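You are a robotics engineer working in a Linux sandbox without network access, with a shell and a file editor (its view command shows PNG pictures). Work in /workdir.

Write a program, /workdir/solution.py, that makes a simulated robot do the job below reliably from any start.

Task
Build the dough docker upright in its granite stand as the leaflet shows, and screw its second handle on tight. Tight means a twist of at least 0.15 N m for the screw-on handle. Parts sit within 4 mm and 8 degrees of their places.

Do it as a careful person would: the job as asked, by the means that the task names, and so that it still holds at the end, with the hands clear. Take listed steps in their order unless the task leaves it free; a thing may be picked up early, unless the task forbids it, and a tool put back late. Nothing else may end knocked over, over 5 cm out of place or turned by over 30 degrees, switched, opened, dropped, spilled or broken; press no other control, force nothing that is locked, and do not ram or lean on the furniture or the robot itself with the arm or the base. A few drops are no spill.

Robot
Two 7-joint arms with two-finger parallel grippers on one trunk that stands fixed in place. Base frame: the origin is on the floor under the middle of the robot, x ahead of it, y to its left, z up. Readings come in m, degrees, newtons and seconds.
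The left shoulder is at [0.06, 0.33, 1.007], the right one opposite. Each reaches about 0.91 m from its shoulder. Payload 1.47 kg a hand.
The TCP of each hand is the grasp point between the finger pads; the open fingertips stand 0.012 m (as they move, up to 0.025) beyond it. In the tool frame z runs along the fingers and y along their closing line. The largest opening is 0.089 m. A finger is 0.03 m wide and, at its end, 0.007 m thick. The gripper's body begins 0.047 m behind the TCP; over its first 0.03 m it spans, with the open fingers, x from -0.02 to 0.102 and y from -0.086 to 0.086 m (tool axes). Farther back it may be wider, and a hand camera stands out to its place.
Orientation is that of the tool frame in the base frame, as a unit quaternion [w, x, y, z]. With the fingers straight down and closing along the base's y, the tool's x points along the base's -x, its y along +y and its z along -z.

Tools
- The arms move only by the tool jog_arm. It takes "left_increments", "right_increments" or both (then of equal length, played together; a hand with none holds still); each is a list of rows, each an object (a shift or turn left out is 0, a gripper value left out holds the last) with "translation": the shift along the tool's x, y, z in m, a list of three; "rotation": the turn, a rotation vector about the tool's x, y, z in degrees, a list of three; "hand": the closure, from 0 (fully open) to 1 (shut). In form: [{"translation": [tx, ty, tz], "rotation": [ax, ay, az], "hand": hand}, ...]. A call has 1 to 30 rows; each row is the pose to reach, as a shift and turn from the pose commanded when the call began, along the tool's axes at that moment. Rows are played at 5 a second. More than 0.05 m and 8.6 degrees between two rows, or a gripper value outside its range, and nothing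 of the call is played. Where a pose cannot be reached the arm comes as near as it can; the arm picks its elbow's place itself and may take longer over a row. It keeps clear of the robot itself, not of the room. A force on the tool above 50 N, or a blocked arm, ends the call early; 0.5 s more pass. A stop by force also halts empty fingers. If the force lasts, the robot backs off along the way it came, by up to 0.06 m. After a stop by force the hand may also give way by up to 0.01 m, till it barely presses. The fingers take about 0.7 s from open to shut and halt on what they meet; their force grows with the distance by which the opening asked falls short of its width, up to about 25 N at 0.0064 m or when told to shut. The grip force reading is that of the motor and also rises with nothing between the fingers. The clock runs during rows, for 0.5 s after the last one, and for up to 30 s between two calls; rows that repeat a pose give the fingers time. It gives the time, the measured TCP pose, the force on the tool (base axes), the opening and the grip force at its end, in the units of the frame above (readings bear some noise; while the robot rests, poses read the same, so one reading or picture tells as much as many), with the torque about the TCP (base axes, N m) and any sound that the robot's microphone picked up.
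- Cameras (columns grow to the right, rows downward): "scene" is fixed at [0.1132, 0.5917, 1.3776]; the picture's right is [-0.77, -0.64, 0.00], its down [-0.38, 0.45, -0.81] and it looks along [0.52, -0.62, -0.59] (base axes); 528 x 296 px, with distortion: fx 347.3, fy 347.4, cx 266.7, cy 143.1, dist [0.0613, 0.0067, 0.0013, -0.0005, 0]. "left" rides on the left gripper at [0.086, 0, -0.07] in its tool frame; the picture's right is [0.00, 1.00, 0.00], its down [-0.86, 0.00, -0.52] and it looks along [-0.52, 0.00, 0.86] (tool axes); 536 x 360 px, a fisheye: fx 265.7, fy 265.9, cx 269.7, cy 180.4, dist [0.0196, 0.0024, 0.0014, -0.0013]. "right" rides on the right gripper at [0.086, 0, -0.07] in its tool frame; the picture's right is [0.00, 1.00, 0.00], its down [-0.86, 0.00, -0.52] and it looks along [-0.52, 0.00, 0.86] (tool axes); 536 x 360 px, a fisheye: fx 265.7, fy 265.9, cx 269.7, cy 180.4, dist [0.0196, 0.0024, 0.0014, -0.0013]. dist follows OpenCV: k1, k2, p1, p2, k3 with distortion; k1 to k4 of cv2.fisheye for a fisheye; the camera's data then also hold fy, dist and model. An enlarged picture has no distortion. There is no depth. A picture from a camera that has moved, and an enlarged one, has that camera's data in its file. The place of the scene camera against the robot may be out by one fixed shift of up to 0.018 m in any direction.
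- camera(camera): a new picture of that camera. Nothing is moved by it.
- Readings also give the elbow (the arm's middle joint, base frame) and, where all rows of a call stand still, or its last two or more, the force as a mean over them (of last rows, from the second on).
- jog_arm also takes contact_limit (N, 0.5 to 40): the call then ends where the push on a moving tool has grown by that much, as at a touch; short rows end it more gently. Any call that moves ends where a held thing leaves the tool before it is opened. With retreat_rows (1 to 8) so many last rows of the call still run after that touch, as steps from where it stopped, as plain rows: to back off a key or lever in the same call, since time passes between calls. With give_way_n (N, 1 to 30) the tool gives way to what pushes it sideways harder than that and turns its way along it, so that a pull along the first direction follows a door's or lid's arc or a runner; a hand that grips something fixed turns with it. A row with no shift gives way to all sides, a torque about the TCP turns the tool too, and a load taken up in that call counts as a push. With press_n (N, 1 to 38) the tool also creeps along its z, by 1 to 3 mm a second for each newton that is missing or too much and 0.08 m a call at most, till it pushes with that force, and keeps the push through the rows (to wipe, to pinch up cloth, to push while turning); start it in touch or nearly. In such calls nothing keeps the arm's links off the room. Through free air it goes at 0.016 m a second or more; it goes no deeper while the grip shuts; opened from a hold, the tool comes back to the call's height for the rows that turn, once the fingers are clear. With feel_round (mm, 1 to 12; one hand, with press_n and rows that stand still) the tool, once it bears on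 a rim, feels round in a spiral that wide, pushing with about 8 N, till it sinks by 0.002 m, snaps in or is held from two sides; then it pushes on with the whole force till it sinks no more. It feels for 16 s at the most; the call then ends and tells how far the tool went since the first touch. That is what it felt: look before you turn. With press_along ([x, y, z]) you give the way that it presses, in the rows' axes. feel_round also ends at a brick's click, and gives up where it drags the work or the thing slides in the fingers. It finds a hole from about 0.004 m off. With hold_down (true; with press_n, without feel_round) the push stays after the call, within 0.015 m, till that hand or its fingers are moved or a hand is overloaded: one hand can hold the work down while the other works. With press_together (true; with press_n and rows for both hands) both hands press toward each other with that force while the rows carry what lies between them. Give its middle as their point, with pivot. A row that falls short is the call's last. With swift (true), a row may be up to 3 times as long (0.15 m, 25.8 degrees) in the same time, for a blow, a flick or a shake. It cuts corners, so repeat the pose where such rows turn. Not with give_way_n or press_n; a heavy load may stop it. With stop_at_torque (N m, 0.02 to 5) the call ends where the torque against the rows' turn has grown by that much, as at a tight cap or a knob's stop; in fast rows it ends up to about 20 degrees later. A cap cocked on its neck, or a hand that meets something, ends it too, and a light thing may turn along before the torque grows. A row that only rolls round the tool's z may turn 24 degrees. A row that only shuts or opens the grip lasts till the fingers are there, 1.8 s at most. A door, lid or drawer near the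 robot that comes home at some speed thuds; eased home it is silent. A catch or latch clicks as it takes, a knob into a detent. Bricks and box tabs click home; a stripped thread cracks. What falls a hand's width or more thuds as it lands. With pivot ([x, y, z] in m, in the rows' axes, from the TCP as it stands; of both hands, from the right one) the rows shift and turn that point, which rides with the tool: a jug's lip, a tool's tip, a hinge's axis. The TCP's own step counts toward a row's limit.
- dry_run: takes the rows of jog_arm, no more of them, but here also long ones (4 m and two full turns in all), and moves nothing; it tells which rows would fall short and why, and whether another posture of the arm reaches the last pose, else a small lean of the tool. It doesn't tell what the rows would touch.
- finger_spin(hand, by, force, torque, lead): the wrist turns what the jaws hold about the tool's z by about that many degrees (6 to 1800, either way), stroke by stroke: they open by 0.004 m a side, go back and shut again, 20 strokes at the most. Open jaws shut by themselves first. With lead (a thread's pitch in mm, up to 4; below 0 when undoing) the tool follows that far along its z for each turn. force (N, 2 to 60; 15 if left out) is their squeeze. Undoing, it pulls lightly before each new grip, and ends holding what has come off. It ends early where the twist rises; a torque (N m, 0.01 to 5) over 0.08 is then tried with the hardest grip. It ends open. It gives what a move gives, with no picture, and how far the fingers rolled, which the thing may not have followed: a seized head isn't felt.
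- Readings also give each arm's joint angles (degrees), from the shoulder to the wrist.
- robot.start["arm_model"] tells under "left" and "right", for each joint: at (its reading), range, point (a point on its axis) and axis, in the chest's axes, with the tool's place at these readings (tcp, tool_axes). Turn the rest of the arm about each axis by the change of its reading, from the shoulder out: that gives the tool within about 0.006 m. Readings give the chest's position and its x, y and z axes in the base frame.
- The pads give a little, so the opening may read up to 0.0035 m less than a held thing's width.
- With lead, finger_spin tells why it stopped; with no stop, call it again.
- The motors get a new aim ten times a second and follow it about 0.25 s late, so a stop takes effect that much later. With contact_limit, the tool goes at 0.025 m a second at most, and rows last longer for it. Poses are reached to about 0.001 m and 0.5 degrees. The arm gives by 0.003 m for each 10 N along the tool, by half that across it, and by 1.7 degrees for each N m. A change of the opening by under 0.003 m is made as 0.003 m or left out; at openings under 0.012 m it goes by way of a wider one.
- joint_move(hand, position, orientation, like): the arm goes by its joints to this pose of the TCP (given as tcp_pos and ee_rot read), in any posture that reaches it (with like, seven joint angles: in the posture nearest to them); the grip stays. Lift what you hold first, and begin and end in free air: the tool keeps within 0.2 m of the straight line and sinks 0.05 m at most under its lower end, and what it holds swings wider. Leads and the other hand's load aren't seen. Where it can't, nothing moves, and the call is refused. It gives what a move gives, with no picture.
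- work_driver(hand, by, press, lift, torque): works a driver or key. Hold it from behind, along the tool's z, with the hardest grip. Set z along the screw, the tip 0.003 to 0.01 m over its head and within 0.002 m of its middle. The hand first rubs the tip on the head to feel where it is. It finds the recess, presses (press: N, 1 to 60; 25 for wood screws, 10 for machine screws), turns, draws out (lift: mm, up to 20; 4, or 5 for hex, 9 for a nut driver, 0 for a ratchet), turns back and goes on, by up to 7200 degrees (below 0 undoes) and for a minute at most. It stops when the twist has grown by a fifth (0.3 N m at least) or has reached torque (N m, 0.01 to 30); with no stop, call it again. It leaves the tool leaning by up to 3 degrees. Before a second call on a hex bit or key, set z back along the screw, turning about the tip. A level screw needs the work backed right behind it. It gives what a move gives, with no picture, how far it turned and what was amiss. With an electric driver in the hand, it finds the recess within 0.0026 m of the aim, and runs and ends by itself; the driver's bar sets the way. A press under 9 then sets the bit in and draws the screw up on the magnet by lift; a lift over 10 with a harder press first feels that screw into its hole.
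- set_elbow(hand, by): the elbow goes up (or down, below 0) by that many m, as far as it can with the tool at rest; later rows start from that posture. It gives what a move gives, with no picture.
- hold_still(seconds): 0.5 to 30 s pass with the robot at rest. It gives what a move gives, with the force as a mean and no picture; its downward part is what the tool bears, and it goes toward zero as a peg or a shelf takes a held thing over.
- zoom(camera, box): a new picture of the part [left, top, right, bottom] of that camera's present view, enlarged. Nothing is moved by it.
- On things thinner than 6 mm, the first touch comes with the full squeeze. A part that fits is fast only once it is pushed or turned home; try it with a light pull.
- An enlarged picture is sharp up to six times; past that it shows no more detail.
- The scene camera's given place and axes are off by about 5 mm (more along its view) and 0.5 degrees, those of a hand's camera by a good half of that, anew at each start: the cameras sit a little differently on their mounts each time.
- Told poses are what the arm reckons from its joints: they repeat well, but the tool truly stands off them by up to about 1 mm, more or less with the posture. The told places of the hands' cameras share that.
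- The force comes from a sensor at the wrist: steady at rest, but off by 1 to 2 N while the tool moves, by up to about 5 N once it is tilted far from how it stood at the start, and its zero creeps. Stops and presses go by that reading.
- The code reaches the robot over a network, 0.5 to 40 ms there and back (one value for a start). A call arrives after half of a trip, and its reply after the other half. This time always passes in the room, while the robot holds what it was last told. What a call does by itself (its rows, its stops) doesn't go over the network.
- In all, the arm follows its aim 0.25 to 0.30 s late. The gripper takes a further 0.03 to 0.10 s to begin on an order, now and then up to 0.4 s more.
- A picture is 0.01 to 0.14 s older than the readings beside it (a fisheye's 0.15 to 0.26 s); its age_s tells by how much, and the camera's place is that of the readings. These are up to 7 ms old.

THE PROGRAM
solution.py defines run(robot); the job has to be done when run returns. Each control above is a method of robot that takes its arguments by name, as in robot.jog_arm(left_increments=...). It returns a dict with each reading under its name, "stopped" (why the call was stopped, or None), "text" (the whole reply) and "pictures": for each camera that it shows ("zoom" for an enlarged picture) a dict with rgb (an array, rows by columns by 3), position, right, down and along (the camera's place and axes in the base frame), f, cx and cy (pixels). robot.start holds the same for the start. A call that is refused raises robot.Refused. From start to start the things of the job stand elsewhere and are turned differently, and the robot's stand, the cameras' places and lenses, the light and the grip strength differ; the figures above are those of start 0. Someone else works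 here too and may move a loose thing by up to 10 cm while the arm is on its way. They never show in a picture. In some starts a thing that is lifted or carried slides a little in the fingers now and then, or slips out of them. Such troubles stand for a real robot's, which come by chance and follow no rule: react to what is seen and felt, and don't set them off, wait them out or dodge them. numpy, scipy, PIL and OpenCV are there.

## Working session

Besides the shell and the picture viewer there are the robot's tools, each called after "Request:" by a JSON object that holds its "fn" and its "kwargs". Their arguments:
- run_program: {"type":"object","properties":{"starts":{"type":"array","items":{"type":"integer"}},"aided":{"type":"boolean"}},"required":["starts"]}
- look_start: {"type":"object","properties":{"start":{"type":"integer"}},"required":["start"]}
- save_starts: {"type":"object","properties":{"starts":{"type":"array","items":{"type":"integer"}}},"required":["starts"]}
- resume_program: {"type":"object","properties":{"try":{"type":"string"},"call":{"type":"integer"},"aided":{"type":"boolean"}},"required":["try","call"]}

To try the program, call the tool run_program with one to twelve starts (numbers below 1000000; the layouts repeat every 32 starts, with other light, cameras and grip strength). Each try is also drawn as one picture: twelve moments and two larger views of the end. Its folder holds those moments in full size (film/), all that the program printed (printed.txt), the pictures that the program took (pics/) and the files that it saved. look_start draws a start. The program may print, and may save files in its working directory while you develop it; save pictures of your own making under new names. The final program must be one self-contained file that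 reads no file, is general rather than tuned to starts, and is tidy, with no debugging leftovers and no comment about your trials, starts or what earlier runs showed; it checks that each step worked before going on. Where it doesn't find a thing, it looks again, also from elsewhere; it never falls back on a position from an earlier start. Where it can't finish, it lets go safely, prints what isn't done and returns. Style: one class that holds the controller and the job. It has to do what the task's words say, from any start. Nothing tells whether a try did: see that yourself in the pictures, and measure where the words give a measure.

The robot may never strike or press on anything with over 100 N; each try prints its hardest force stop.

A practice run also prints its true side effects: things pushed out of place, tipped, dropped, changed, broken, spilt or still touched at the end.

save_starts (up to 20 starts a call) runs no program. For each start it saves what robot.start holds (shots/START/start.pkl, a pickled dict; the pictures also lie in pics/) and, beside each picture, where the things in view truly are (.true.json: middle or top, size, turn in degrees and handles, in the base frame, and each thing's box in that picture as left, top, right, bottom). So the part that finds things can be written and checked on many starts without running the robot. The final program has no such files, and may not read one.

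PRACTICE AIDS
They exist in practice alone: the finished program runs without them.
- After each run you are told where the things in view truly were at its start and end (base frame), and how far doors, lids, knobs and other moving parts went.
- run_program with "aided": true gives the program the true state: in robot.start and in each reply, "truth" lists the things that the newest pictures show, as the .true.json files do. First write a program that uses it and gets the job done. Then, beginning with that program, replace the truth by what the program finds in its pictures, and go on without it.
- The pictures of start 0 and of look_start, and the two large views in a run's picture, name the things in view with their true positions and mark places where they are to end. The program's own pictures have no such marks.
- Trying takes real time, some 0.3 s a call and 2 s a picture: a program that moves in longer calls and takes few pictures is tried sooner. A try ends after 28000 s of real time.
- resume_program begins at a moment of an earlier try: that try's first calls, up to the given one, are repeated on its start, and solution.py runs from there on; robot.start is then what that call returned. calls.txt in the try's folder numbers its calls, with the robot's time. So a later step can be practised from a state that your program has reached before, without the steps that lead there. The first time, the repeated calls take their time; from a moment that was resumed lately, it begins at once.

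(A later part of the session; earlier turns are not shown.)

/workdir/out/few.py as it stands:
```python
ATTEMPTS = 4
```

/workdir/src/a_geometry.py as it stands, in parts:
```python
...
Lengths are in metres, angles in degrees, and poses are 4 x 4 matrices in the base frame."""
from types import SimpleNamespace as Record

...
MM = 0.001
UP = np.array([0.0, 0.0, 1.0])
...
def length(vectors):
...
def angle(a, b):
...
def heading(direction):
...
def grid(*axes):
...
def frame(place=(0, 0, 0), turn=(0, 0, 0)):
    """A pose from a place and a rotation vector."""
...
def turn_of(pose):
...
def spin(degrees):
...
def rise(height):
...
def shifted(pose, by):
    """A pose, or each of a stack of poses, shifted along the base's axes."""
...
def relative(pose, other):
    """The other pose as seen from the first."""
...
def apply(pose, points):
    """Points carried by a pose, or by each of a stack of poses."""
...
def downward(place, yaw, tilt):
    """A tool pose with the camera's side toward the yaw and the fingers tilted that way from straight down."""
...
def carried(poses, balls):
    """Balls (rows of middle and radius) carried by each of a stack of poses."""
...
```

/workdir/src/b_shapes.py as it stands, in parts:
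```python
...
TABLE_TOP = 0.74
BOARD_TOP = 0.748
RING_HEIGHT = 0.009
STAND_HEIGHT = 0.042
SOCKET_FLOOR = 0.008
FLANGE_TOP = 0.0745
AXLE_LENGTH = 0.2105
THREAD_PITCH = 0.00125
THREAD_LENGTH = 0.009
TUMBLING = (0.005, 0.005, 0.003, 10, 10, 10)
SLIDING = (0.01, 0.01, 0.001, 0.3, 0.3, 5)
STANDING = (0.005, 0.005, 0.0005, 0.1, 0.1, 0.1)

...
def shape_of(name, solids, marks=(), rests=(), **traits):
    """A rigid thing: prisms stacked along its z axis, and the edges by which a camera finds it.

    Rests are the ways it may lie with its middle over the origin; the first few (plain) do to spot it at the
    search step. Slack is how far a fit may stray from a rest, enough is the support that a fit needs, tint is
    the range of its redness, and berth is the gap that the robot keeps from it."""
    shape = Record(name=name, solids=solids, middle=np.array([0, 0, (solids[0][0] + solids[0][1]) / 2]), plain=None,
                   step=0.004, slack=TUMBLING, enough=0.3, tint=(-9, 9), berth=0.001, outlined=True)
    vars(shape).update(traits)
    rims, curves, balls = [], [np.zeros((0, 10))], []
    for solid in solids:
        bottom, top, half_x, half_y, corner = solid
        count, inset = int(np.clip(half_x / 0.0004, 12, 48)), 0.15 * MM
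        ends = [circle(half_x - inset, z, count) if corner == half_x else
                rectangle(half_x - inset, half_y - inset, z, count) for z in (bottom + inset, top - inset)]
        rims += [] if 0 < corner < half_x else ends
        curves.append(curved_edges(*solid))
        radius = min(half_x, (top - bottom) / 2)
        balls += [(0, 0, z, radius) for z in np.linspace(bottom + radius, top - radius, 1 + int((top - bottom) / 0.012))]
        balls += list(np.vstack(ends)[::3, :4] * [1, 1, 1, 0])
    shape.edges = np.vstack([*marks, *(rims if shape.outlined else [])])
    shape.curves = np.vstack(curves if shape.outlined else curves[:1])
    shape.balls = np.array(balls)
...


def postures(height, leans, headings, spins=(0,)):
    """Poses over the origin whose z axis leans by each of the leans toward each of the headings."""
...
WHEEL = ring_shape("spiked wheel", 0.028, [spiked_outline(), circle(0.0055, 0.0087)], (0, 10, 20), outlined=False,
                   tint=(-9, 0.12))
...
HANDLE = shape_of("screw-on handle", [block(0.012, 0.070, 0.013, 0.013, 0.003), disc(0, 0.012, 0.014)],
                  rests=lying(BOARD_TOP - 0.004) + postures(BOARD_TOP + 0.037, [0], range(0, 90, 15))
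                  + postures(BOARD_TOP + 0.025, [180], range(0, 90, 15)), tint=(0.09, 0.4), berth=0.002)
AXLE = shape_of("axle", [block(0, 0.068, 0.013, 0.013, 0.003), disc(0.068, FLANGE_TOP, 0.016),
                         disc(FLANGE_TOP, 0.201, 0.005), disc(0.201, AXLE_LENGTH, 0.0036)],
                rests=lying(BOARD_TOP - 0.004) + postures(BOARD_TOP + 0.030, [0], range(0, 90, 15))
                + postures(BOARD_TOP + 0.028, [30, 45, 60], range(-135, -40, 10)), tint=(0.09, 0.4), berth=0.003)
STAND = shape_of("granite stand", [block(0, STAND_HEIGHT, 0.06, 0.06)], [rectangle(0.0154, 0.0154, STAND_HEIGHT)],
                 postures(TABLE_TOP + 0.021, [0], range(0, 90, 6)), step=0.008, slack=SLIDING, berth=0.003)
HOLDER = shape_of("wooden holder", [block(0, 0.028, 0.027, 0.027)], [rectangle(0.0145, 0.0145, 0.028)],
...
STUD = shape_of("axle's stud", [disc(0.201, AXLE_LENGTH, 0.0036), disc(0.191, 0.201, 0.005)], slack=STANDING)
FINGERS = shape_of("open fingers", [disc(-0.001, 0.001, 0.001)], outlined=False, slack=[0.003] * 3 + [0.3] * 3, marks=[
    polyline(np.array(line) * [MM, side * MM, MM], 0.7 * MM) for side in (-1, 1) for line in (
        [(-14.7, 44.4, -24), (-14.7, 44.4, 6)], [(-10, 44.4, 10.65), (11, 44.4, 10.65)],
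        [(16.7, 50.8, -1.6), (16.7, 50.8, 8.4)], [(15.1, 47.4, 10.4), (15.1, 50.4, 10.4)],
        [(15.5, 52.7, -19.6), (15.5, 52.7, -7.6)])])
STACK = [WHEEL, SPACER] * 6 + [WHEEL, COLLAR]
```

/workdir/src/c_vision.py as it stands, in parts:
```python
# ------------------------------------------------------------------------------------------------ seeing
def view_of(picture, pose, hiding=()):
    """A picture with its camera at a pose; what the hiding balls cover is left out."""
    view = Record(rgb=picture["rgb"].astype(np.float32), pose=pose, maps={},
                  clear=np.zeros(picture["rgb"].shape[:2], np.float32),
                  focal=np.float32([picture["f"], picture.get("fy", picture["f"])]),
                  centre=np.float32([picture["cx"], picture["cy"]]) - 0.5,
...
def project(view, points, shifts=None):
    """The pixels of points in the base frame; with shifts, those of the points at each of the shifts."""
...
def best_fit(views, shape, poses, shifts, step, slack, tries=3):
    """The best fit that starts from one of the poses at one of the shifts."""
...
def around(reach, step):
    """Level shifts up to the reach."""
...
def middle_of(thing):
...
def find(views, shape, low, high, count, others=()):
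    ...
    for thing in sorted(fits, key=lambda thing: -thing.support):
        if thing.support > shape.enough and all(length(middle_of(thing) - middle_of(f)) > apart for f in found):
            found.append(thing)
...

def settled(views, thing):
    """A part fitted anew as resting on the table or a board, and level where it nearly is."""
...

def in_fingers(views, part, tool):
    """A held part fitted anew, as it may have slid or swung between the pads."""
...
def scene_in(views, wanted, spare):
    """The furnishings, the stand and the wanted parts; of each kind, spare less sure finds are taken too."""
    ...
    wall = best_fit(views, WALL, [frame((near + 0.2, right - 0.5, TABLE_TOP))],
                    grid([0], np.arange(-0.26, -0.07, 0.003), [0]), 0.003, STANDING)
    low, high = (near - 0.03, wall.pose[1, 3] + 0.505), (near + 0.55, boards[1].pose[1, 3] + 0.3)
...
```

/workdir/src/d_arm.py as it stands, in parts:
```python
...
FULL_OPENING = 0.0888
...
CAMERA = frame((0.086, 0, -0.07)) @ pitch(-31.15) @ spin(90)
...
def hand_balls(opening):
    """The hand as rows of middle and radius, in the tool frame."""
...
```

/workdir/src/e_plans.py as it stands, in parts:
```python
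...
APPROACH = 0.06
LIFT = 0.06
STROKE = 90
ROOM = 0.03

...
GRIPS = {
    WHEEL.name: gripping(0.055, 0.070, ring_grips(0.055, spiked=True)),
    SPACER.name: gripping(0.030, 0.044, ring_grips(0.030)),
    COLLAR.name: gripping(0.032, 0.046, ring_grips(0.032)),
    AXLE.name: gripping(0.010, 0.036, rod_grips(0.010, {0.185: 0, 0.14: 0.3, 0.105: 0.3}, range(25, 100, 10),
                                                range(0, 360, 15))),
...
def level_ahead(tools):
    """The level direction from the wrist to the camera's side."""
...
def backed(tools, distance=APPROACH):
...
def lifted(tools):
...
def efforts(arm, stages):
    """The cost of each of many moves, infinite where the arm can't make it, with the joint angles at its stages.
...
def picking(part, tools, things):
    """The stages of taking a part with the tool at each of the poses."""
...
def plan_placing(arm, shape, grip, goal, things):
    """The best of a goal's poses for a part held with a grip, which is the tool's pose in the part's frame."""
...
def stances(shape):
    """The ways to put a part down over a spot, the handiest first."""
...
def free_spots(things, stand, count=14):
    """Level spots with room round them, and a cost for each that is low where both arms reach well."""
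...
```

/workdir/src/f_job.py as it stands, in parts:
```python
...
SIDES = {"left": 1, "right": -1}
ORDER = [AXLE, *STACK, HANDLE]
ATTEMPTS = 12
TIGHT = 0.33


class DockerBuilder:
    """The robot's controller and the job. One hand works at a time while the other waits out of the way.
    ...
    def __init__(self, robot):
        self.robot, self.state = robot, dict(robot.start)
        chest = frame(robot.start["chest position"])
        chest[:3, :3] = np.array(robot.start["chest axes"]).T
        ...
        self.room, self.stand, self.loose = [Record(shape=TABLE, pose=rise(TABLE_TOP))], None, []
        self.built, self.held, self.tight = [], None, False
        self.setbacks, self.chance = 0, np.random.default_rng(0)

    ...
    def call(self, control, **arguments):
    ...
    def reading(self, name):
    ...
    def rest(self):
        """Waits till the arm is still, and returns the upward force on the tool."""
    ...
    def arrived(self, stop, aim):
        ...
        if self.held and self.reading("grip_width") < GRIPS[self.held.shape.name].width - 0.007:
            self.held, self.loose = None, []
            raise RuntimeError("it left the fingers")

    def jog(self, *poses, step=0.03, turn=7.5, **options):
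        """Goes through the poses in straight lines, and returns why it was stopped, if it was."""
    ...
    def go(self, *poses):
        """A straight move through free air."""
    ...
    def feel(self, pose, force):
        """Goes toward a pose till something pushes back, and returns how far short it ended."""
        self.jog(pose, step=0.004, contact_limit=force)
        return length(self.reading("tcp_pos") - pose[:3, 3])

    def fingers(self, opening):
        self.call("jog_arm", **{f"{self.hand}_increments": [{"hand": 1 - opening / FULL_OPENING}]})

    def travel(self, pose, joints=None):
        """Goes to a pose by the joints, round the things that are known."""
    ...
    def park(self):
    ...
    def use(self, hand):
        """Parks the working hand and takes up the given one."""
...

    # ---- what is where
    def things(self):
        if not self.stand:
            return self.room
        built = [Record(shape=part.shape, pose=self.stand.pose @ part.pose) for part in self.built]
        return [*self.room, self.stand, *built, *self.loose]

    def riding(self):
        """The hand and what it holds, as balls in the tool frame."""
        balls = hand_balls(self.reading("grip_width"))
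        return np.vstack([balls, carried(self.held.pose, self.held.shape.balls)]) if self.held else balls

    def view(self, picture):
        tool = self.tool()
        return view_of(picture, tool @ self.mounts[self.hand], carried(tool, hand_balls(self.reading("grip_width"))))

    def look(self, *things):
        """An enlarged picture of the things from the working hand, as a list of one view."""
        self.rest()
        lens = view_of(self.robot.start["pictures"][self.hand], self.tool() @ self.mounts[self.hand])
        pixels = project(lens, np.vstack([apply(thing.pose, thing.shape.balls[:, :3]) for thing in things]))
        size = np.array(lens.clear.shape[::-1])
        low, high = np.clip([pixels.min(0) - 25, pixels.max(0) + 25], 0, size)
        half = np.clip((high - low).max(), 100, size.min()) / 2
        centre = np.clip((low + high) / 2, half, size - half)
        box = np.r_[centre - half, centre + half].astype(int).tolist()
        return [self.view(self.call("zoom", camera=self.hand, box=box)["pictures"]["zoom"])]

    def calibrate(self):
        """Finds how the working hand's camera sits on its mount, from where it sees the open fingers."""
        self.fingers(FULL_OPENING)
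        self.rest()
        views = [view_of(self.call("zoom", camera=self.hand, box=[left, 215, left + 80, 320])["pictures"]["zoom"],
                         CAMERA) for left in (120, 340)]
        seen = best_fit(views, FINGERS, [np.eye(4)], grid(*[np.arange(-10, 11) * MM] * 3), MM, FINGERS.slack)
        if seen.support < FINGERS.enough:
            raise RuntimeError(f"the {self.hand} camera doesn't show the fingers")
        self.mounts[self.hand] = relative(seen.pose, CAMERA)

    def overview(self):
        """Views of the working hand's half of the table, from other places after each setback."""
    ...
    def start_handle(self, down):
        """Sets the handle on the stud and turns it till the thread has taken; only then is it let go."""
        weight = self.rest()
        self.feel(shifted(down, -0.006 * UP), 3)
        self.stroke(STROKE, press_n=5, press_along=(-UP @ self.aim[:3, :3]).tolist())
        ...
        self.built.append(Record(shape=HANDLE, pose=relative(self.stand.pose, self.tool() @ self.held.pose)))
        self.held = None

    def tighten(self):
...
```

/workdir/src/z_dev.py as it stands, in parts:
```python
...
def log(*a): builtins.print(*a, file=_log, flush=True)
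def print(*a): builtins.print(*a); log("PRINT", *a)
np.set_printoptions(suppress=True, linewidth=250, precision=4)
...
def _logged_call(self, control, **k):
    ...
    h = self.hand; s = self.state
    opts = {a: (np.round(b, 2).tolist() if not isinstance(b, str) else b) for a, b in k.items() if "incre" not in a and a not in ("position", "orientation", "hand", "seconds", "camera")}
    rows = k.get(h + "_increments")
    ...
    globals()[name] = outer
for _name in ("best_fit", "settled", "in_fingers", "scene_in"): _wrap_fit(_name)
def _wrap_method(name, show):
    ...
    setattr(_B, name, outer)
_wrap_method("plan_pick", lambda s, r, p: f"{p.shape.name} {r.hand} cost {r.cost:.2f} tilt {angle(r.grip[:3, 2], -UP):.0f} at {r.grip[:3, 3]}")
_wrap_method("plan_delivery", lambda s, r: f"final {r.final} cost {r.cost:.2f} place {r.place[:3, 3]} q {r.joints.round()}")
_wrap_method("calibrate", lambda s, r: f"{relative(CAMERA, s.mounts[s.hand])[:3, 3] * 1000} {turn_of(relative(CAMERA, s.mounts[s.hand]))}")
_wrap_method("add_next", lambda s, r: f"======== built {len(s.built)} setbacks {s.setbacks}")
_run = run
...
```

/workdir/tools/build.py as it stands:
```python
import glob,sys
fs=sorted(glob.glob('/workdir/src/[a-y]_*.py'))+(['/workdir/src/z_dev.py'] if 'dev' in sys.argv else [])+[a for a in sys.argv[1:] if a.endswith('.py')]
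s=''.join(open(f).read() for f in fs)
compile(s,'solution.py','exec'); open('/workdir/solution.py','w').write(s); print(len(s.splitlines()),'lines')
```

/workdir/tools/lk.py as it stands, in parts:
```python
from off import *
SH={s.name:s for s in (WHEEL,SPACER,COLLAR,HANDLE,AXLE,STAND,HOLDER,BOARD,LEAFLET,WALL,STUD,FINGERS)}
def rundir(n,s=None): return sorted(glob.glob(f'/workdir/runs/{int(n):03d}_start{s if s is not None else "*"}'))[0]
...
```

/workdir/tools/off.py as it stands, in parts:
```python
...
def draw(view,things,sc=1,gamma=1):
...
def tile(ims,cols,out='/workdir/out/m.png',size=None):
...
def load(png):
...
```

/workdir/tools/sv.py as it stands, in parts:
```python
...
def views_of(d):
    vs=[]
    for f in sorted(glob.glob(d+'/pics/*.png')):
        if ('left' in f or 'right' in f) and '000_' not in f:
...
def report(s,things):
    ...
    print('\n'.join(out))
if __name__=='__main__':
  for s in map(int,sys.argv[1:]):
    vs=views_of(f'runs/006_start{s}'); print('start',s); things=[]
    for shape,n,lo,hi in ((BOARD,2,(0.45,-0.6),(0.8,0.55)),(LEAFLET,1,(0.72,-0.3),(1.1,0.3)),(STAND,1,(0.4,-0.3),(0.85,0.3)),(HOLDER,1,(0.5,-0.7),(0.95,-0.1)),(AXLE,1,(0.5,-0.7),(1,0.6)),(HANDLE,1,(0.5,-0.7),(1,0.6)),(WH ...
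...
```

```bash
cd /workdir; python - <<'E'
p='src/f_job.py'; s=open(p).read()
head=s[:s.index("    # ---- what is where")]
head=head.replace('''ATTEMPTS = 12
TIGHT = 0.33
''','''PATIENCE = 40
CLEARLY_SEEN = 0.42
NUDGES = np.array([(0, 0), (1.5, 0), (-1.5, 0), (0.8, 1.3), (-0.8, -1.3), (-0.8, 1.3), (0.8, -1.3)]) * MM
SNUG = 0.1
TIGHT = 0.34
''')
head=head.replace('''        self.built, self.held, self.tight = [], None, False
''','''        self.built, self.held, self.offered, self.outdated = [], None, None, True
''')
head=head.replace('''            self.held, self.loose = None, []
''','''            self.held = None
''')
head=head.replace('''        """Goes toward a pose till something pushes back, and returns how far short it ended."""
        self.jog(pose, step=0.004, contact_limit=force)
        return length(self.reading("tcp_pos") - pose[:3, 3])
''','''        """Goes toward a pose till something pushes back, and returns how far short it ended."""
        self.jog(pose, step=0.004, contact_limit=force)
        return length(self.reading("tcp_pos") - pose[:3, 3])
''')
head=head.replace('''        self.call("jog_arm", **{f"{self.hand}_increments": [{"hand": 1 - opening / FULL_OPENING}]})
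''','''        if abs(self.reading("grip_width") - opening) > 0.002:
            self.call("jog_arm", **{f"{self.hand}_increments": [{"hand": 1 - opening / FULL_OPENING}]})

    def grip(self, shape):
        self.fingers(0)
        if abs(self.reading("grip_width") - GRIPS[shape.name].width) > 0.004:
            self.fingers(GRIPS[shape.name].opening)
            raise RuntimeError("the fingers didn't close on it")
''')
body='''    # ---- what is where
    def things(self, but=None):
        if not self.stand:
            return self.room
        built = [Record(shape=part.shape, pose=self.stand.pose @ part.pose) for part in self.built]
        return [thing for thing in (*self.room, self.stand, *self.loose, *built) if thing is not but]

    def riding(self):
        """The hand and what it holds, as balls in the tool frame."""
        balls = hand_balls(self.reading("grip_width"))
        return np.vstack([balls, carried(self.held.pose, self.held.shape.balls)]) if self.held else balls

    def view(self, picture):
        tool = self.tool()
        return view_of(picture, tool @ self.mounts[self.hand], carried(tool, hand_balls(self.reading("grip_width"))))

    def look(self, *things):
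        """An enlarged picture of the things from the working hand, as a list of one view."""
        self.rest()
        lens = view_of(self.robot.start["pictures"][self.hand], self.tool() @ self.mounts[self.hand])
        pixels = project(lens, np.vstack([apply(thing.pose, thing.shape.balls[:, :3]) for thing in things]))
        size = np.array(lens.clear.shape[::-1])
        low, high = np.clip([pixels.min(0) - 25, pixels.max(0) + 25], 0, size)
        half = np.clip((high - low).max(), 100, size.min()) / 2
        centre = np.clip((low + high) / 2, half, size - half)
        box = np.r_[centre - half, centre + half].astype(int).tolist()
        return [self.view(self.call("zoom", camera=self.hand, box=box)["pictures"]["zoom"])]

    def calibrate(self):
        """Finds how the working hand's camera sits on its mount, from where it sees the open fingers."""
        self.fingers(FULL_OPENING)
        self.rest()
        views = [view_of(self.call("zoom", camera=self.hand, box=[left, 215, left + 80, 320])["pictures"]["zoom"],
                         CAMERA) for left in (120, 340)]
        seen = best_fit(views, FINGERS, [np.eye(4)], grid(*[np.arange(-10, 11) * MM] * 3), MM, FINGERS.slack)
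        if seen.support < CLEARLY_SEEN:
            raise RuntimeError(f"the {self.hand} camera doesn't show the fingers")
        self.mounts[self.hand] = relative(seen.pose, CAMERA)

    def overview(self):
        """Views of the working hand's half of the table, from other places after each setback."""
        side, views = SIDES[self.hand], []
        for x, y, yaw, tilt in ((0.52, 0.36, 0, 15), (0.68, 0.31, 0, 35), (0.6, 0.1, -25, 25)):
            wander = self.chance.uniform(-0.03, 0.03, 3) * [1, 1, 0] * (self.setbacks > 0)
            self.travel(downward(wander + (x, y * side, 1.05), yaw * side, tilt))
            self.rest()
            views.append(self.view(self.call("camera", camera=self.hand)["pictures"][self.hand]))
        return views

    def survey(self):
        """Finds the furnishings, the stand and the parts that are still loose."""
        views = []
        for hand in sorted(SIDES, key=lambda hand: hand != self.hand):
            self.use(hand)
            self.fingers(FULL_OPENING)
            views += self.overview()
        self.room, self.stand, self.loose = scene_in(views, ORDER[len(self.built):], self.setbacks // 3)
        self.outdated = False

    def go_near(self, part, unrest):
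        """Brings a camera near a part; the more unrest, the likelier from an unusual side."""
        balls = carried(part.pose, part.shape.balls)[:, :3]
        away = 0.085 + 0.5 * length(np.ptp(balls, axis=0))
        stands = grid(range(0, 360, 30), (0, 15, 50, 65), (away, away + 0.05, away + 0.1))
        tools = np.array([downward(balls.mean(0), yaw, tilt) @ frame((0.25 * far, 0, -far)) for yaw, tilt, far in stands])
        options = []
        for hand, arm in self.arms.items():
            costs, joints = efforts(arm, [(tools, hand_balls(FULL_OPENING), [*self.things(), part])])
            costs = self.dither(costs + 10 * stands[:, 2] + np.abs(stands[:, 1] - 15) / 100, unrest)
            costs += 4 * length(balls.mean(0) - arm.points[0])
            options.append((costs.min(), hand, tools[costs.argmin()], joints[0, costs.argmin()]))
        cost, hand, pose, joints = min(options, key=lambda option: option[0])
        if not np.isfinite(cost):
            raise RuntimeError("no camera gets near it")
        self.use(hand)
        self.fingers(FULL_OPENING)
        self.travel(pose, joints)

    # ---- planning
    def dither(self, costs, unrest):
        """Costs with some chance added, so that a move that failed isn't tried over and over."""
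        return costs + self.chance.uniform(0, min(0.4 * unrest, 2), len(costs))

    def seat_height(self):
        """How high over the stand's foot the next part belongs."""
        return SOCKET_FLOOR + (FLANGE_TOP + RING_HEIGHT * (len(self.built) - 1) if self.built else 0)

    def goals(self, shape):
        """Where a part may go next: its place on the docker, else a free spot from which to take it anew."""
        spins = np.array([spin(turn) for turn in range(0, 360, {AXLE.name: 90, WHEEL.name: 30}.get(shape.name, 15))])
        if shape is AXLE:
            ends, mouth = [SOCKET_FLOOR], STAND_HEIGHT
        elif shape is HANDLE:
            ends, mouth = [AXLE_TIP], AXLE_TIP
        else:
            ends = [max(AXLE_TIP - depth, self.seat_height() + 0.003) for depth in (0.06, 0.045, 0.035, 0.025)]
            mouth = AXLE_TIP
        poses = np.concatenate([self.stand.pose @ rise(end) @ spins for end in ends])
        falls = poses[:, 2, 3] - poses[:, 2, 3].min()
        yield Record(final=True, poses=poses, costs=20 * falls, over=TABLE_TOP + mouth + HOVER)
        spots, costs = free_spots(self.things(), self.stand)
        for stance in stances(shape):
            poses = np.array([frame(spot, (0, 0, turn)) @ stance for spot in spots for turn in range(0, 360, 30)])
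            yield Record(final=False, poses=poses, costs=np.repeat(costs, 12), over=BOARD_TOP + 0.05)

    def plan_pick(self, part):
        """The hand and grip that bring a part nearest to its place, or None."""
        grips, things = GRIPS[part.shape.name], self.things(but=part)
        tools, picks = part.pose @ grips.poses, []
        for hand, arm in self.arms.items():
            costs, joints = efforts(arm, picking(part, tools, things))
            costs = self.dither(costs + grips.costs, self.setbacks) + 0.3 * (hand != self.hand)
            picks += [(costs[i], hand, i, joints[0, i]) for i in np.flatnonzero(np.isfinite(costs))]
        for goal in self.goals(part.shape):
            best, tried = Record(cost=np.inf), set()
            for cost, hand, i, joints in sorted(picks, key=lambda pick: pick[0]):
                if cost < best.cost and (hand, grips.families[i]) not in tried:
                    tried.add((hand, grips.families[i]))
                    cost += plan_placing(self.arms[hand], part.shape, grips.poses[i], goal, things).cost
                    if cost < best.cost:
                        best = Record(cost=cost, hand=hand, grip=grips.poses[i], joints=joints)
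            if np.isfinite(best.cost):
                return best
        return None

    def plan_delivery(self):
        for goal in self.goals(self.held.shape):
            if goal.final and (self.outdated or self.held.tries >= len(NUDGES)):
                continue
            plan = plan_placing(self.arms[self.hand], self.held.shape, np.linalg.inv(self.held.pose), goal, self.things())
            if np.isfinite(plan.cost):
                return plan
        raise RuntimeError("there is nowhere to put it")

    # ---- fetching a part
    def see(self, part, poses, reach):
        """Looks for a loose part near where it should be, and notes where it is."""
        views = self.look(part)
        step = max(0.0015, reach / 8)
        seen = settled(views, best_fit(views, part.shape, poses, around(reach, step), step, part.shape.slack))
        if seen.support < CLEARLY_SEEN:
            raise RuntimeError("it isn't where it was seen")
        part.pose = seen.pose

    def choose(self, shape):
        """The first loose part of a shape that a hand can take after a close look, and the plan for that."""
        parts = [part for part in self.loose if part.shape is shape]
        if not parts:
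            raise RuntimeError("it is nowhere to be seen")
        for part in np.roll(parts, -(self.setbacks // 2)):
            self.go_near(part, self.setbacks)
            rests = [shifted(rest, middle_of(part) * [1, 1, 0]) for rest in shape.rests if shape in STACK]
            self.see(part, [part.pose, *rests], 0.016)
            plan = self.plan_pick(part)
            if plan:
                return part, plan
        raise RuntimeError("no hand can take it where it lies")

    def fetch(self, shape):
        if self.outdated:
            self.survey()
        part, plan = self.choose(shape)
        self.use(plan.hand)
        self.fingers(FULL_OPENING)
        self.travel(backed(part.pose @ plan.grip), plan.joints)
        self.see(part, [part.pose], 0.008)
        grasp = part.pose @ plan.grip
        self.fingers(GRIPS[shape.name].opening)
        self.go(backed(grasp, APPROACH / 2))
        if self.feel(grasp, 5) > 0.003:
            raise RuntimeError("the fingers met something on the way to it")
        self.grip(shape)
        self.loose = [other for other in self.loose if other is not part]
        self.held = Record(shape=shape, pose=relative(self.tool(), part.pose), tries=0)
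        self.held.pose[1, 3] -= middle_of(self.held)[1]
        self.go(lifted(self.aim))

    # ---- delivering it
    def carrying(self):
        return Record(shape=self.held.shape, pose=self.tool() @ self.held.pose)

    def sight(self, *marks):
        """Measures how the part sits in the fingers and, by a mark on the docker, where that stands."""
        views = self.look(self.carrying(), *marks)
        self.held.pose = relative(self.tool(), in_fingers(views, self.carrying(), self.tool()).pose)
        for mark in marks:
            seen = level_fit(views, mark, 0.01)
            if seen.support < CLEARLY_SEEN:
                self.outdated = self.held.tries > 1
                raise RuntimeError("the stand isn't where it was seen")
            yaw = heading((seen if mark is self.stand else self.stand).pose[:3, 0])
            self.stand.pose = frame((*seen.pose[:2, 3], TABLE_TOP), (0, 0, yaw))

    def hover(self, place, height):
        """Brings the held part over a place, and returns the pose to aim at for it to land just there."""
        down = place @ np.linalg.inv(self.held.pose)
        self.go(shifted(down, UP * height))
        self.rest()
        return shifted(down, (place - self.carrying().pose)[:3, 3] * [1, 1, 0])

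    def release(self):
        opening, self.held = GRIPS[self.held.shape.name].opening, None
        self.fingers(opening)
        self.go(backed(self.aim))

    def deliver(self):
        """Brings the held part to the docker, or else puts it down to be taken anew."""
        shape, plan = self.held.shape, self.plan_delivery()
        nudge = NUDGES[self.held.tries % len(NUDGES)]
        self.held.tries += 1
        self.travel(plan.lookout, plan.joints)
        if not plan.final:
            self.sight()
            self.feel(shifted(self.hover(plan.place, plan.descent), -0.003 * UP), 2.5)
            self.loose.insert(0, self.carrying())
            self.release()
            return
        place = relative(self.stand.pose, plan.place)
        self.sight([thing for thing in self.things()[::-1] if thing.shape in (STAND, AXLE, WHEEL)][0]
                   if self.built else self.stand)
        ahead = level_ahead(self.aim)
        place = shifted(self.stand.pose @ place, nudge[0] * ahead + nudge[1] * np.cross(UP, ahead))
        if shape is HANDLE:
            self.screw_on(self.hover(place, plan.descent))
        else:
            self.offered = Record(shape=shape, pose=rise(self.seat_height()))
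            self.slide_on(self.hover(place, plan.descent))

    def slide_on(self, down):
        """Lowers the axle into its socket or a ring onto the axle, and lets go once it is well in."""
        mouth, spare = (AXLE_TIP, 0) if self.built else (STAND_HEIGHT, 0.004)
        self.feel(shifted(down, -spare * UP), 4)
        if self.carrying().pose[2, 3] > TABLE_TOP + mouth - 0.008:
            raise RuntimeError("it didn't go in")
        self.release()

    def confirm(self):
        """Checks that the part last offered to the docker sits in its place, looking from elsewhere if need be."""
        part = Record(shape=self.offered.shape, pose=self.stand.pose @ self.offered.pose)
        for again in range(3):
            if again:
                self.go_near(part, again - 1)
            if level_fit(self.look(part), part, 0.004).support > CLEARLY_SEEN:
                self.built.append(self.offered)
                self.offered = None
                return
        self.offered = None
        raise RuntimeError("it isn't in its place")

    # ---- the screw-on handle
    def screwed(self, pose, degrees):
        """A pose turned clockwise about the docker's axis, and sunk as the thread would sink it."""
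        axis = self.stand.pose[:3, 3]
        return frame(axis - UP * THREAD_PITCH * degrees / 360, (0, 0, -degrees)) @ shifted(pose, -axis)

    def stroke(self, home, end, **options):
        """Turns the hand about the docker's axis to so many degrees past a pose; tells whether it got there."""
        start = self.turned(home, self.aim)
        turns = np.linspace(start, end, int(abs(end - start) / 7.5) + 2)[1:]
        return not self.jog(*[self.screwed(home, turn) for turn in turns], turn=8.5, **options)

    @staticmethod
    def turned(home, pose):
        return -turn_of(pose @ np.linalg.inv(home))[2]

    def twist(self):
        """The torque on the hand about the docker's axis."""
        lever = self.reading("tcp_pos") - self.stand.pose[:3, 3]
        return self.reading("torque")[2] + np.cross(lever, self.reading("wrist_force"))[2]

    def start_thread(self, down):
        """Sets the handle on the stud and turns it under pressure; a light pull tells whether the thread took."""
        weight = self.reading("mean force")[2]
        self.feel(shifted(down, -0.008 * UP), 3)
        home = self.aim
        self.stroke(home, STROKE, press_n=5, press_along=(-UP @ home[:3, :3]).tolist())
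        # A press leaves the commanded pose some way under the tool, so the rise is measured.
        for _ in range(6):
            self.jog(shifted(self.aim, 0.003 * UP))
            self.aim = self.tool()
            if self.aim[2, 3] > home[2, 3] + 0.002:
                break
        if self.rest() > weight - 2:
            raise RuntimeError("the thread didn't take")
        self.jog(self.screwed(home, STROKE))
        return home

    def turn_down(self, home, bearing):
        """One stroke: fast while the handle runs free, in small steps once it bears. Returns the last twist."""
        self.grip(HANDLE)
        idle, twist, steps = self.twist(), 0, 3 * bearing
        for _ in range(STROKE):
            if not steps and twist < SNUG:
                steps = 0 if self.stroke(home, STROKE, stop_at_torque=SNUG + 0.02) else 3
            else:
                self.stroke(home, self.turned(home, self.aim) + 4)
                steps = max(steps - 1, 0)
            twist = self.twist() - idle
            if twist > TIGHT or self.turned(home, self.aim) > STROKE - 1:
                break
        return twist

    def screw_on(self, down):
        """Starts the handle and screws it down stroke by stroke. It is let go only once the thread holds it."""
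        home = self.start_thread(down)
        grip, self.held, twist = self.held.pose, None, 0
        self.offered = Record(shape=HANDLE, pose=rise(self.seat_height()))
        for strokes in range(1, 2 * FULL_TURNS * 360 // STROKE):
            self.fingers(0.05)
            home = shifted(home, -UP * THREAD_PITCH * STROKE / 360)
            self.stroke(home, self.turned(home, self.aim) - STROKE)
            twist = self.turn_down(home, twist > SNUG)
            if twist > TIGHT:
                break
        self.offered.pose = self.offered.pose @ spin(heading(relative(self.stand.pose, self.tool() @ grip)[:3, 0]))
        self.tight = twist > TIGHT and strokes * STROKE > (FULL_TURNS - 2) * 360
        self.fingers(0.05)
        self.go(backed(self.aim))

    # ---- the whole
    def recover(self):
        """Gets the hand clear after a setback."""
        self.outdated = self.outdated or not self.held
        self.jog(shifted(self.aim, LIFT * UP) if self.held else backed(self.aim))

    def persist(self, task, step):
        """Repeats a step till it tells that the task is done, and gets clear after each setback."""
        self.setbacks, stuck = 0, False
        for _ in range(PATIENCE):
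            try:
                if stuck:
                    stuck = False
                    self.recover()
                if step():
                    return
            except RuntimeError as setback:
                print(f"{task}: {setback}")
                self.setbacks, stuck = self.setbacks + 1, True
        raise RuntimeError(f"gave up on the {task}")

    def get_ready(self):
        for hand in SIDES:
            self.hand = hand
            self.aim = self.tool()
            self.go(shifted(self.aim, UP * max(1.1 - self.aim[2, 3], 0)))
            self.park()
            self.calibrate()
        return True

    def advance(self):
        """Takes the next step with the part that is due, and tells whether that is now on the docker."""
        count = len(self.built)
        if self.held:
            self.deliver()
        elif self.offered:
            self.confirm()
        else:
            self.fetch(ORDER[count])
        return len(self.built) > count

    def withdraw(self):
        """Puts down what is still held, and parks the hand."""
        self.outdated = True
        if self.held:
            self.deliver()
        self.park()
        return True

    def build(self):
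        try:
            self.persist("cameras", self.get_ready)
            for shape in ORDER:
                self.persist(shape.name, self.advance)
        except RuntimeError as failure:
            missing = ", ".join(shape.name for shape in ORDER[len(self.built):])
            print(f"Not done ({failure}). Still to go on: {missing}.")
        if not self.tight:
            print("Not done: the screw-on handle isn't screwed down tight.")
        with suppress(RuntimeError):
            self.persist("withdrawal", self.withdraw)


def run(robot):
    DockerBuilder(robot).build()
'''
head=head.replace("self.setbacks, self.chance = 0,","self.tight, self.setbacks, self.chance = False, 0,")
open(p,'w').write(head+body)

p='src/a_geometry.py'; s=open(p).read()
s=s.replace("from types import","from contextlib import suppress\nfrom types import"); open(p,'w').write(s)
p='src/b_shapes.py'; s=open(p).read()
s=s.replace("THREAD_PITCH = 0.00125\nTHREAD_LENGTH = 0.009\n","AXLE_TIP = SOCKET_FLOOR + AXLE_LENGTH\nTHREAD_PITCH = 0.00125\nFULL_TURNS = 6\n")
s=s.replace("SLIDING = (0.01, 0.01, 0.001, 0.3, 0.3, 5)\nSTANDING = (0.005, 0.005, 0.0005, 0.1, 0.1, 0.1)","SLIDING = (0.01, 0.01, 0.001, 0.3, 0.3, 5)\nLEVEL = (0.005, 0.005, 0.0001, 0.03, 0.03, 8)")
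i=s.index("STUD = "); s=s[:i]+s[s.index("FINGERS = "):]
s=s.replace("postures(TABLE_TOP + 0.021, [0], range(0, 90, 6)), step=0.008, slack=SLIDING","postures(TABLE_TOP + 0.021, [0], range(0, 90, 6)), step=0.008, slack=LEVEL")
s=s.replace("step=0.004, slack=TUMBLING, enough=0.3, tint","step=0.004, slack=TUMBLING, tint")
s=s.replace("""search step. Slack is how far a fit may stray from a rest, enough is the support that a fit needs, tint is
    the range of its redness, and berth is the gap that the robot keeps from it.""","""search step. Slack is how far a fit may stray from a rest, tint is the range of its redness, and berth is
    the gap that the robot keeps from it.""")
open(p,'w').write(s)
p='src/c_vision.py'; s=open(p).read()
s=s.replace("0.003, STANDING)","0.003, (*LEVEL[:5], 0.1))").replace("thing.support > shape.enough","thing.support > FAINTLY_SEEN")
s=s.replace("""------- seeing
""","""------- seeing
FAINTLY_SEEN = 0.3
CLEARLY_SEEN = 0.42


""")
s=s.replace('''def in_fingers(''','''def level_fit(views, thing, reach):
    """The stand, or a part on it, fitted anew at its height and within a reach of its place."""
    poses = [thing.pose @ spin(turn) for turn in ((0, 10, 20) if thing.shape is WHEEL else (0,))]
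    return best_fit(views, thing.shape, poses, around(reach, MM), MM, LEVEL)


def in_fingers(''')
open(p,'w').write(s)
p='src/f_job.py'; s=open(p).read(); s=s.replace("CLEARLY_SEEN = 0.42\n",""); open(p,'w').write(s)
p='src/e_plans.py'; s=open(p).read(); s=s.replace("STROKE = 90\n","HOVER = 0.012\nSTROKE = 90\n"); open(p,'w').write(s)
E
sed -i 's/,STUD,FINGERS)/,FINGERS)/' tools/lk.py; grep -n "enough\|STANDING\|STUD" src/*.py
```

```text
(no output)
```

```bash
cd /workdir; python - <<'E'
p='src/f_job.py'; s=open(p).read()
def rep(a,b):
    global s
    assert a in s,a
    s=s.replace(a,b)
rep('''        """Brings the held part over a place, and returns the pose to aim at for it to land just there."""
        down = place @ np.linalg.inv(self.held.pose)
        self.go(shifted(down, UP * height))
        self.rest()
        return shifted(down, (place - self.carrying().pose)[:3, 3] * [1, 1, 0])
''','''        """Brings the held part over a place, and returns the tool's pose with the part down there."""
        down = place @ np.linalg.inv(self.held.pose)
        self.go(shifted(down, UP * height))
        return down
''')
rep('''        weight = self.reading("mean force")[2]
''','''        weight = self.rest()
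''')
rep('''        self.grip(HANDLE)
        idle, twist, steps = self.twist(), 0, 3 * bearing
''','''        idle, twist, steps = self.twist(), 0, 3 * bearing
        self.grip(HANDLE)
''')
rep('''        self.held.tries += 1
        self.travel''','''        self.held.tries += 1
        self.offered = None
        self.travel''')
rep('''        views = self.look(self.carrying(), *marks)
        self.held.pose = relative(self.tool(), in_fingers(views, self.carrying(), self.tool()).pose)
        for mark in marks:
            seen = level_fit(views, mark, 0.01)
            if seen.support < CLEARLY_SEEN:
                self.outdated = self.held.tries > 1
                raise RuntimeError("the stand isn't where it was seen")
''','''        views = self.look(self.carrying(), *marks)
        part = in_fingers(views, self.carrying(), self.tool())
        self.held.pose = relative(self.tool(), part.pose)
        for mark in marks:
            seen = level_fit(views, mark, 0.01)
            if min(seen.support, part.support) < CLEARLY_SEEN:
                self.outdated = self.held.tries > 1
                raise RuntimeError("it can't be lined up with its place")
''')
rep('''        if self.held:
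            self.deliver()
        self.park()
''','''        if self.held and self.setbacks < 3:
            self.deliver()
        elif self.held:
            self.feel(shifted(self.aim, UP * (TABLE_TOP - self.aim[2, 3])), 3)
            self.release()
        self.park()
''')
rep("PATIENCE = 40","PATIENCE = 30")
open(p,'w').write(s)
p='src/z_dev.py'; s=open(p).read()
rep('''lambda s, r, p: f"{p.shape.name} {r.hand}''','''lambda s, r, p: r and f"{p.shape.name} {r.hand}''')
rep('''_wrap_method("add_next", lambda s, r: f"======== built {len(s.built)} setbacks {s.setbacks}")''','''_wrap_method("persist", lambda s, r, *a: f"======== built {len(s.built)} setbacks {s.setbacks} {a[0]}")
_wrap_method("turn_down", lambda s, r, *a: f"twist {r:.2f}")''')
rep('''("best_fit", "settled", "in_fingers", "scene_in")''','''("best_fit", "settled", "in_fingers", "level_fit", "scene_in")''')
rep('''def print(*a): builtins.print(*a); log("PRINT", *a)''','''def print(*a): builtins.print(_N[0], *a); log("PRINT", *a)''')
rep('''opts = {a:''','''open("clock.txt", "a").write(f"{_N[0]} {time.time():.1f} {s['time']}\\n")
    opts = {a:''')
open(p,'w').write(s)
E
echo "PATIENCE = 16" > out/few.py; python tools/build.py dev out/few.py
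```

```text
1334 lines
```

```bash
cd /workdir; cat > tools/t3.py <<'E'
from sv import *
def told(p):
    T=np.eye(4); u,_,vt=np.linalg.svd(np.array([p['right'],p['down'],p['along']],float).T); T[:3,:3]=u@vt; T[:3,3]=p['position']; return T
def views6(d):
    vs=[]
    for f in sorted(glob.glob(d+'/pics/*.png')):
        if ('left' in f or 'right' in f) and '000_' not in f:
            p=load(f); T=told(p); vs.append(view_of(p,T,carried(T@np.linalg.inv(CAMERA),hand_balls(FULL_OPENING))))
    return vs[:6]
def builder(s):
    return DockerBuilder(Record(start=pickle.load(open(f'shots/{s%32}/start.pkl','rb'))))
if __name__=='__main__':
  for s in map(int,sys.argv[1:]):
    b=builder(s); t0=time.time(); b.room,b.stand,b.loose=scene_in(views6(f'runs/006_start{s}'),ORDER,0); print('start',s,round(time.time()-t0)); report(s,[*b.room[1:],b.stand,*b.loose])
    for shape in ORDER:
        parts=[p for p in b.loose if p.shape is shape]
        if not parts: print('   missing',shape.name); continue
        p=parts[0]; t0=time.time(); r=b.plan_pick(p)
        if r:
            b.loose=[q for q in b.loose if q is not p]; b.hand=r.hand; b.outdated=False; b.held=Record(shape=shape,pose=np.linalg.inv(r.grip),tries=0); d=b.plan_delivery()
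            print('  ',shape.name,r.hand,'cost %.2f tilt %.0f'%(r.cost,angle(r.grip[:3,2],-UP)),r.grip[:3,3].round(3),'final',d.final,d.place[:3,3].round(3),d.joints.round(),'%.1fs'%(time.time()-t0))
        else: print('  ',shape.name,'NO PLAN',middle_of(p))
        b.built.append(Record(shape=shape,pose=rise(b.seat_height())))
E
(python tools/t3.py 6 3 > out/a.txt 2>&1 &) ; python tools/t3.py 9 14 > out/b.txt 2>&1; sleep 8; cat out/a.txt out/b.txt | cut -c1-150
```

```text
start 9 19
   board           [ 0.692 -0.267  0.742] sup 0.42 tilt 0 hd 0 
   board           [0.674 0.352 0.745] sup 0.50 tilt 0 hd -3 
   wall            [ 0.732 -1.058  1.74 ] sup 0.57 tilt 0 hd 0 
   leaflet         [0.988 0.039 0.876] sup 0.77 tilt 30 hd -9 
   wooden holder   [ 0.791 -0.335  0.761] sup 0.45 tilt 0 hd 1 
   granite stand   [0.689 0.096 0.761] sup 0.52 tilt 0 hd 55 err [1 1 0] T0
   red spacer      [ 0.585 -0.215  0.744] sup 0.64 tilt 4 hd 2 err [ 1  0 -8] T0
   red spacer      [ 0.531 -0.212  0.756] sup 0.62 tilt 27 hd 180 err [ 8 -5  6] T22
   red spacer      [ 0.73  -0.254  0.745] sup 0.61 tilt 11 hd 134 err [ 3  1 -7] T0
   red spacer      [ 0.739 -0.313  0.746] sup 0.61 tilt 6 hd -178 err [ 3  0 -6] T0
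   red spacer      [ 0.593 -0.294  0.757] sup 0.58 tilt 6 hd -3 err [ 7 -2  5] T0
   red spacer      [ 0.656 -0.326  0.756] sup 0.52 tilt 6 hd -4 err [ 7 -3  4] T0
   axle            [ 0.802 -0.006  0.761] sup 0.53 tilt 90 hd -3 err [1 3 3] T87
   screw-on handle [ 0.901 -0.194  0.758] sup 0.51 tilt 93 hd -98 
   spiked wheel    [0.596 0.251 0.76 ] sup 0.66 tilt 0 hd 0 err [0 2 8] T0
   spiked wheel    [0.672 0.353 0.76 ] sup 0.65 tilt 3 hd 27 err [-1  2  8] T0
   spiked wheel    [0.707 0.276 0.759] sup 0.63 tilt 7 hd -37 err [-1  1  7] T0
   spiked wheel    [0.785 0.447 0.757] sup 0.60 tilt 1 hd 9 err [-1  2  5] T0
   spiked wheel    [0.706 0.472 0.758] sup 0.60 tilt 5 hd -156 err [0 2 6] T0
   spiked wheel    [0.552 0.468 0.743] sup 0.53 tilt 4 hd 10 err [ 2  6 -9] T0
   spiked wheel    [0.529 0.356 0.746] sup 0.53 tilt 1 hd 2 err [ 1  2 -6] T0
   steel collar    [ 0.691 -0.402  0.743] sup 0.53 tilt 21 hd -0 err [ 3 -2 -8] T24
   axle left cost 2.97 tilt 65 [-0.017  0.005  0.148] final True [0.689 0.096 0.748] [ 43.  32.   0.  94. -73.  70. 122.] 2.3s
   spiked wheel left cost 1.01 tilt 15 [-0.     0.     0.026] final True [0.689 0.096 0.898] [20. 18. -0. 93. -0. 53.  0.] 1.1s
   red spacer NO PLAN [ 0.58472995 -0.21451575  0.74356115]
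   spiked wheel left cost 1.01 tilt 15 [-0.     0.     0.026] final True [0.689 0.096 0.898] [20. 18. -0. 93. -0. 53.  0.] 1.1s
   red spacer NO PLAN [ 0.58472995 -0.21451575  0.74356115]
   spiked wheel left cost 0.89 tilt 15 [-0.    -0.     0.026] final True [0.689 0.096 0.898] [20. 18. -0. 93. -0. 53.  0.] 1.2s
   red spacer NO PLAN [ 0.58472995 -0.21451575  0.74356115]
   spiked wheel left cost 0.89 tilt 15 [-0.     0.     0.026] final True [0.689 0.096 0.898] [20. 18. -0. 93. -0. 53.  0.] 0.9s
   red spacer NO PLAN [ 0.58472995 -0.21451575  0.74356115]
   spiked wheel left cost 0.99 tilt 15 [0.    0.    0.026] final True [0.689 0.096 0.898] [20. 18. -0. 93. -0. 53.  0.] 1.2s
   red spacer NO PLAN [ 0.58472995 -0.21451575  0.74356115]
   spiked wheel NO PLAN [0.55154746 0.46819615 0.74325474]
   red spacer NO PLAN [ 0.58472995 -0.21451575  0.74356115]
   spiked wheel NO PLAN [0.55154746 0.46819615 0.74325474]
   steel collar NO PLAN [ 0.69078744 -0.40181346  0.74302613]
   screw-on handle NO PLAN [ 0.89768703 -0.18883155  0.75792833]
start 14 23
   board           [ 0.646 -0.461  0.743] sup 0.55 tilt 0 hd 0 
   board           [0.626 0.148 0.744] sup 0.55 tilt 0 hd 2 
   wall            [ 0.686 -1.239  1.74 ] sup 0.77 tilt 0 hd -0 
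   leaflet         [ 0.907 -0.131  0.874] sup 0.59 tilt 30 hd -1 
   wooden holder   [ 0.744 -0.532  0.761] sup 0.57 tilt 0 hd -1 
   granite stand   [ 0.649 -0.177  0.761] sup 0.55 tilt 0 hd 54 err [5 2 0] T0
   red spacer      [ 0.483 -0.539  0.75 ] sup 0.80 tilt 33 hd 180 err [ 5  4 -2] T33
   red spacer      [ 0.648 -0.451  0.745] sup 0.78 tilt 3 hd -0 err [ 5  1 -7] T0
   red spacer      [ 0.686 -0.597  0.745] sup 0.64 tilt 32 hd -44 err [ 6  1 -6] T30
   red spacer      [ 0.543 -0.401  0.747] sup 0.64 tilt 4 hd -1 err [ 4  2 -5] T0
   red spacer      [ 0.578 -0.471  0.753] sup 0.63 tilt 17 hd 91 err [4 4 1] T0
   red spacer      [ 0.549 -0.324  0.743] sup 0.63 tilt 8 hd 1 err [ 4  1 -6] T20
   axle            [ 0.799 -0.576  0.847] sup 0.71 tilt 1 hd -9 err [ 6 -1 -6] T0
   screw-on handle [ 0.79  -0.404  0.755] sup 0.69 tilt 91 hd -9 
   spiked wheel    [0.654 0.237 0.754] sup 0.63 tilt 2 hd -4 err [4 1 2] T0
   spiked wheel    [0.532 0.056 0.756] sup 0.62 tilt 3 hd 3 err [ 2 -1  4] T0
   spiked wheel    [0.631 0.042 0.759] sup 0.59 tilt 3 hd -0 err [ 0 -1  7] T0
   spiked wheel    [0.545 0.144 0.756] sup 0.57 tilt 2 hd 8 err [ 1 -2  4] T0
   spiked wheel    [0.485 0.249 0.753] sup 0.56 tilt 2 hd 8 err [5 0 1] T0
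   spiked wheel    [0.785 0.17  0.754] sup 0.55 tilt 1 hd 22 err [4 0 2] T0
   spiked wheel    [0.681 0.137 0.757] sup 0.52 tilt 4 hd 18 err [ 0 -2  5] T0
   steel collar    [ 0.567 -0.593  0.745] sup 0.75 tilt 3 hd 0 err [ 5  0 -7] T0
   axle right cost 0.15 tilt 25 [-0.004  0.001  0.193] final True [ 0.649 -0.177  0.748] [  9.   3.  -0. 117.  20.  39. -43.] 4.8s
   spiked wheel left cost 2.08 tilt 25 [-0.    -0.001  0.028] final True [ 0.649 -0.177  0.898] [42. 34.  0. 73. -3. 48.  8.] 2.6s
   red spacer right cost 2.93 tilt 20 [-0.001  0.     0.03 ] final True [ 0.649 -0.177  0.898] [ 16.   3.  -0. 115.  -3.  42.   8.] 1.6s
   spiked wheel right cost 1.02 tilt 15 [ 0.    -0.     0.026] final True [ 0.649 -0.177  0.898] [ 16.   6.  -0. 109.  -2.  50.   7.] 1.3s
   red spacer NO PLAN [ 0.64818306 -0.45113652  0.74507256]
   spiked wheel right cost 0.89 tilt 15 [-0.    -0.     0.026] final True [ 0.649 -0.177  0.898] [ 16.   6.  -0. 109.  -2.  50.   7.] 1.2s
   red spacer NO PLAN [ 0.64818306 -0.45113652  0.74507256]
   spiked wheel right cost 0.89 tilt 15 [-0.    -0.     0.026] final True [ 0.649 -0.177  0.898] [ 16.   6.  -0. 109.  -2.  50.   7.] 1.2s
   red spacer NO PLAN [ 0.64818306 -0.45113652  0.74507256]
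   spiked wheel right cost 0.88 tilt 15 [-0.    -0.     0.026] final True [ 0.649 -0.177  0.898] [ 16.   6.  -0. 109.  -2.  50.   7.] 1.3s
   red spacer NO PLAN [ 0.64818306 -0.45113652  0.74507256]
   spiked wheel left cost 2.00 tilt 25 [-0.001  0.     0.028] final True [ 0.649 -0.177  0.915] [42. 34.  0. 73. -3. 48.  8.] 1.9s
   red spacer NO PLAN [ 0.64818306 -0.45113652  0.74507256]
   spiked wheel left cost 1.77 tilt 25 [0.    0.001 0.028] final True [ 0.649 -0.177  0.933] [42. 34.  0. 73. -3. 48.  8.] 2.2s
   steel collar NO PLAN [ 0.56660244 -0.59331224  0.74452012]
   screw-on handle right cost 3.75 tilt 80 [-0.023  0.     0.061] final False [ 0.566 -0.021  0.74 ] [ 57.  62.  -0.  66. -65. 104. 133.] 3.2s
```

```bash
cd /workdir; cat out/a.txt | grep -v -E "spacer|wheel" | cut -c1-150; cat > tools/t4.py <<'E'
from t3 import *
s=int(sys.argv[1]); b=builder(s); vs=views6(f'runs/006_start{s}'); b.room,b.stand,b.loose=scene_in(vs,ORDER,0)
pickle.dump([(t.shape.name,t.pose) for t in (*b.room,b.stand,*b.loose)],open(f'out/scene{s}.pkl','wb'))
tile([draw(v,[*b.room[1:],b.stand,*b.loose],1.5) for v in vs[:6] if v.pose[1,3]<0][1:],2)
E
python tools/t4.py 9 && echo ok
```

```text
ok
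```

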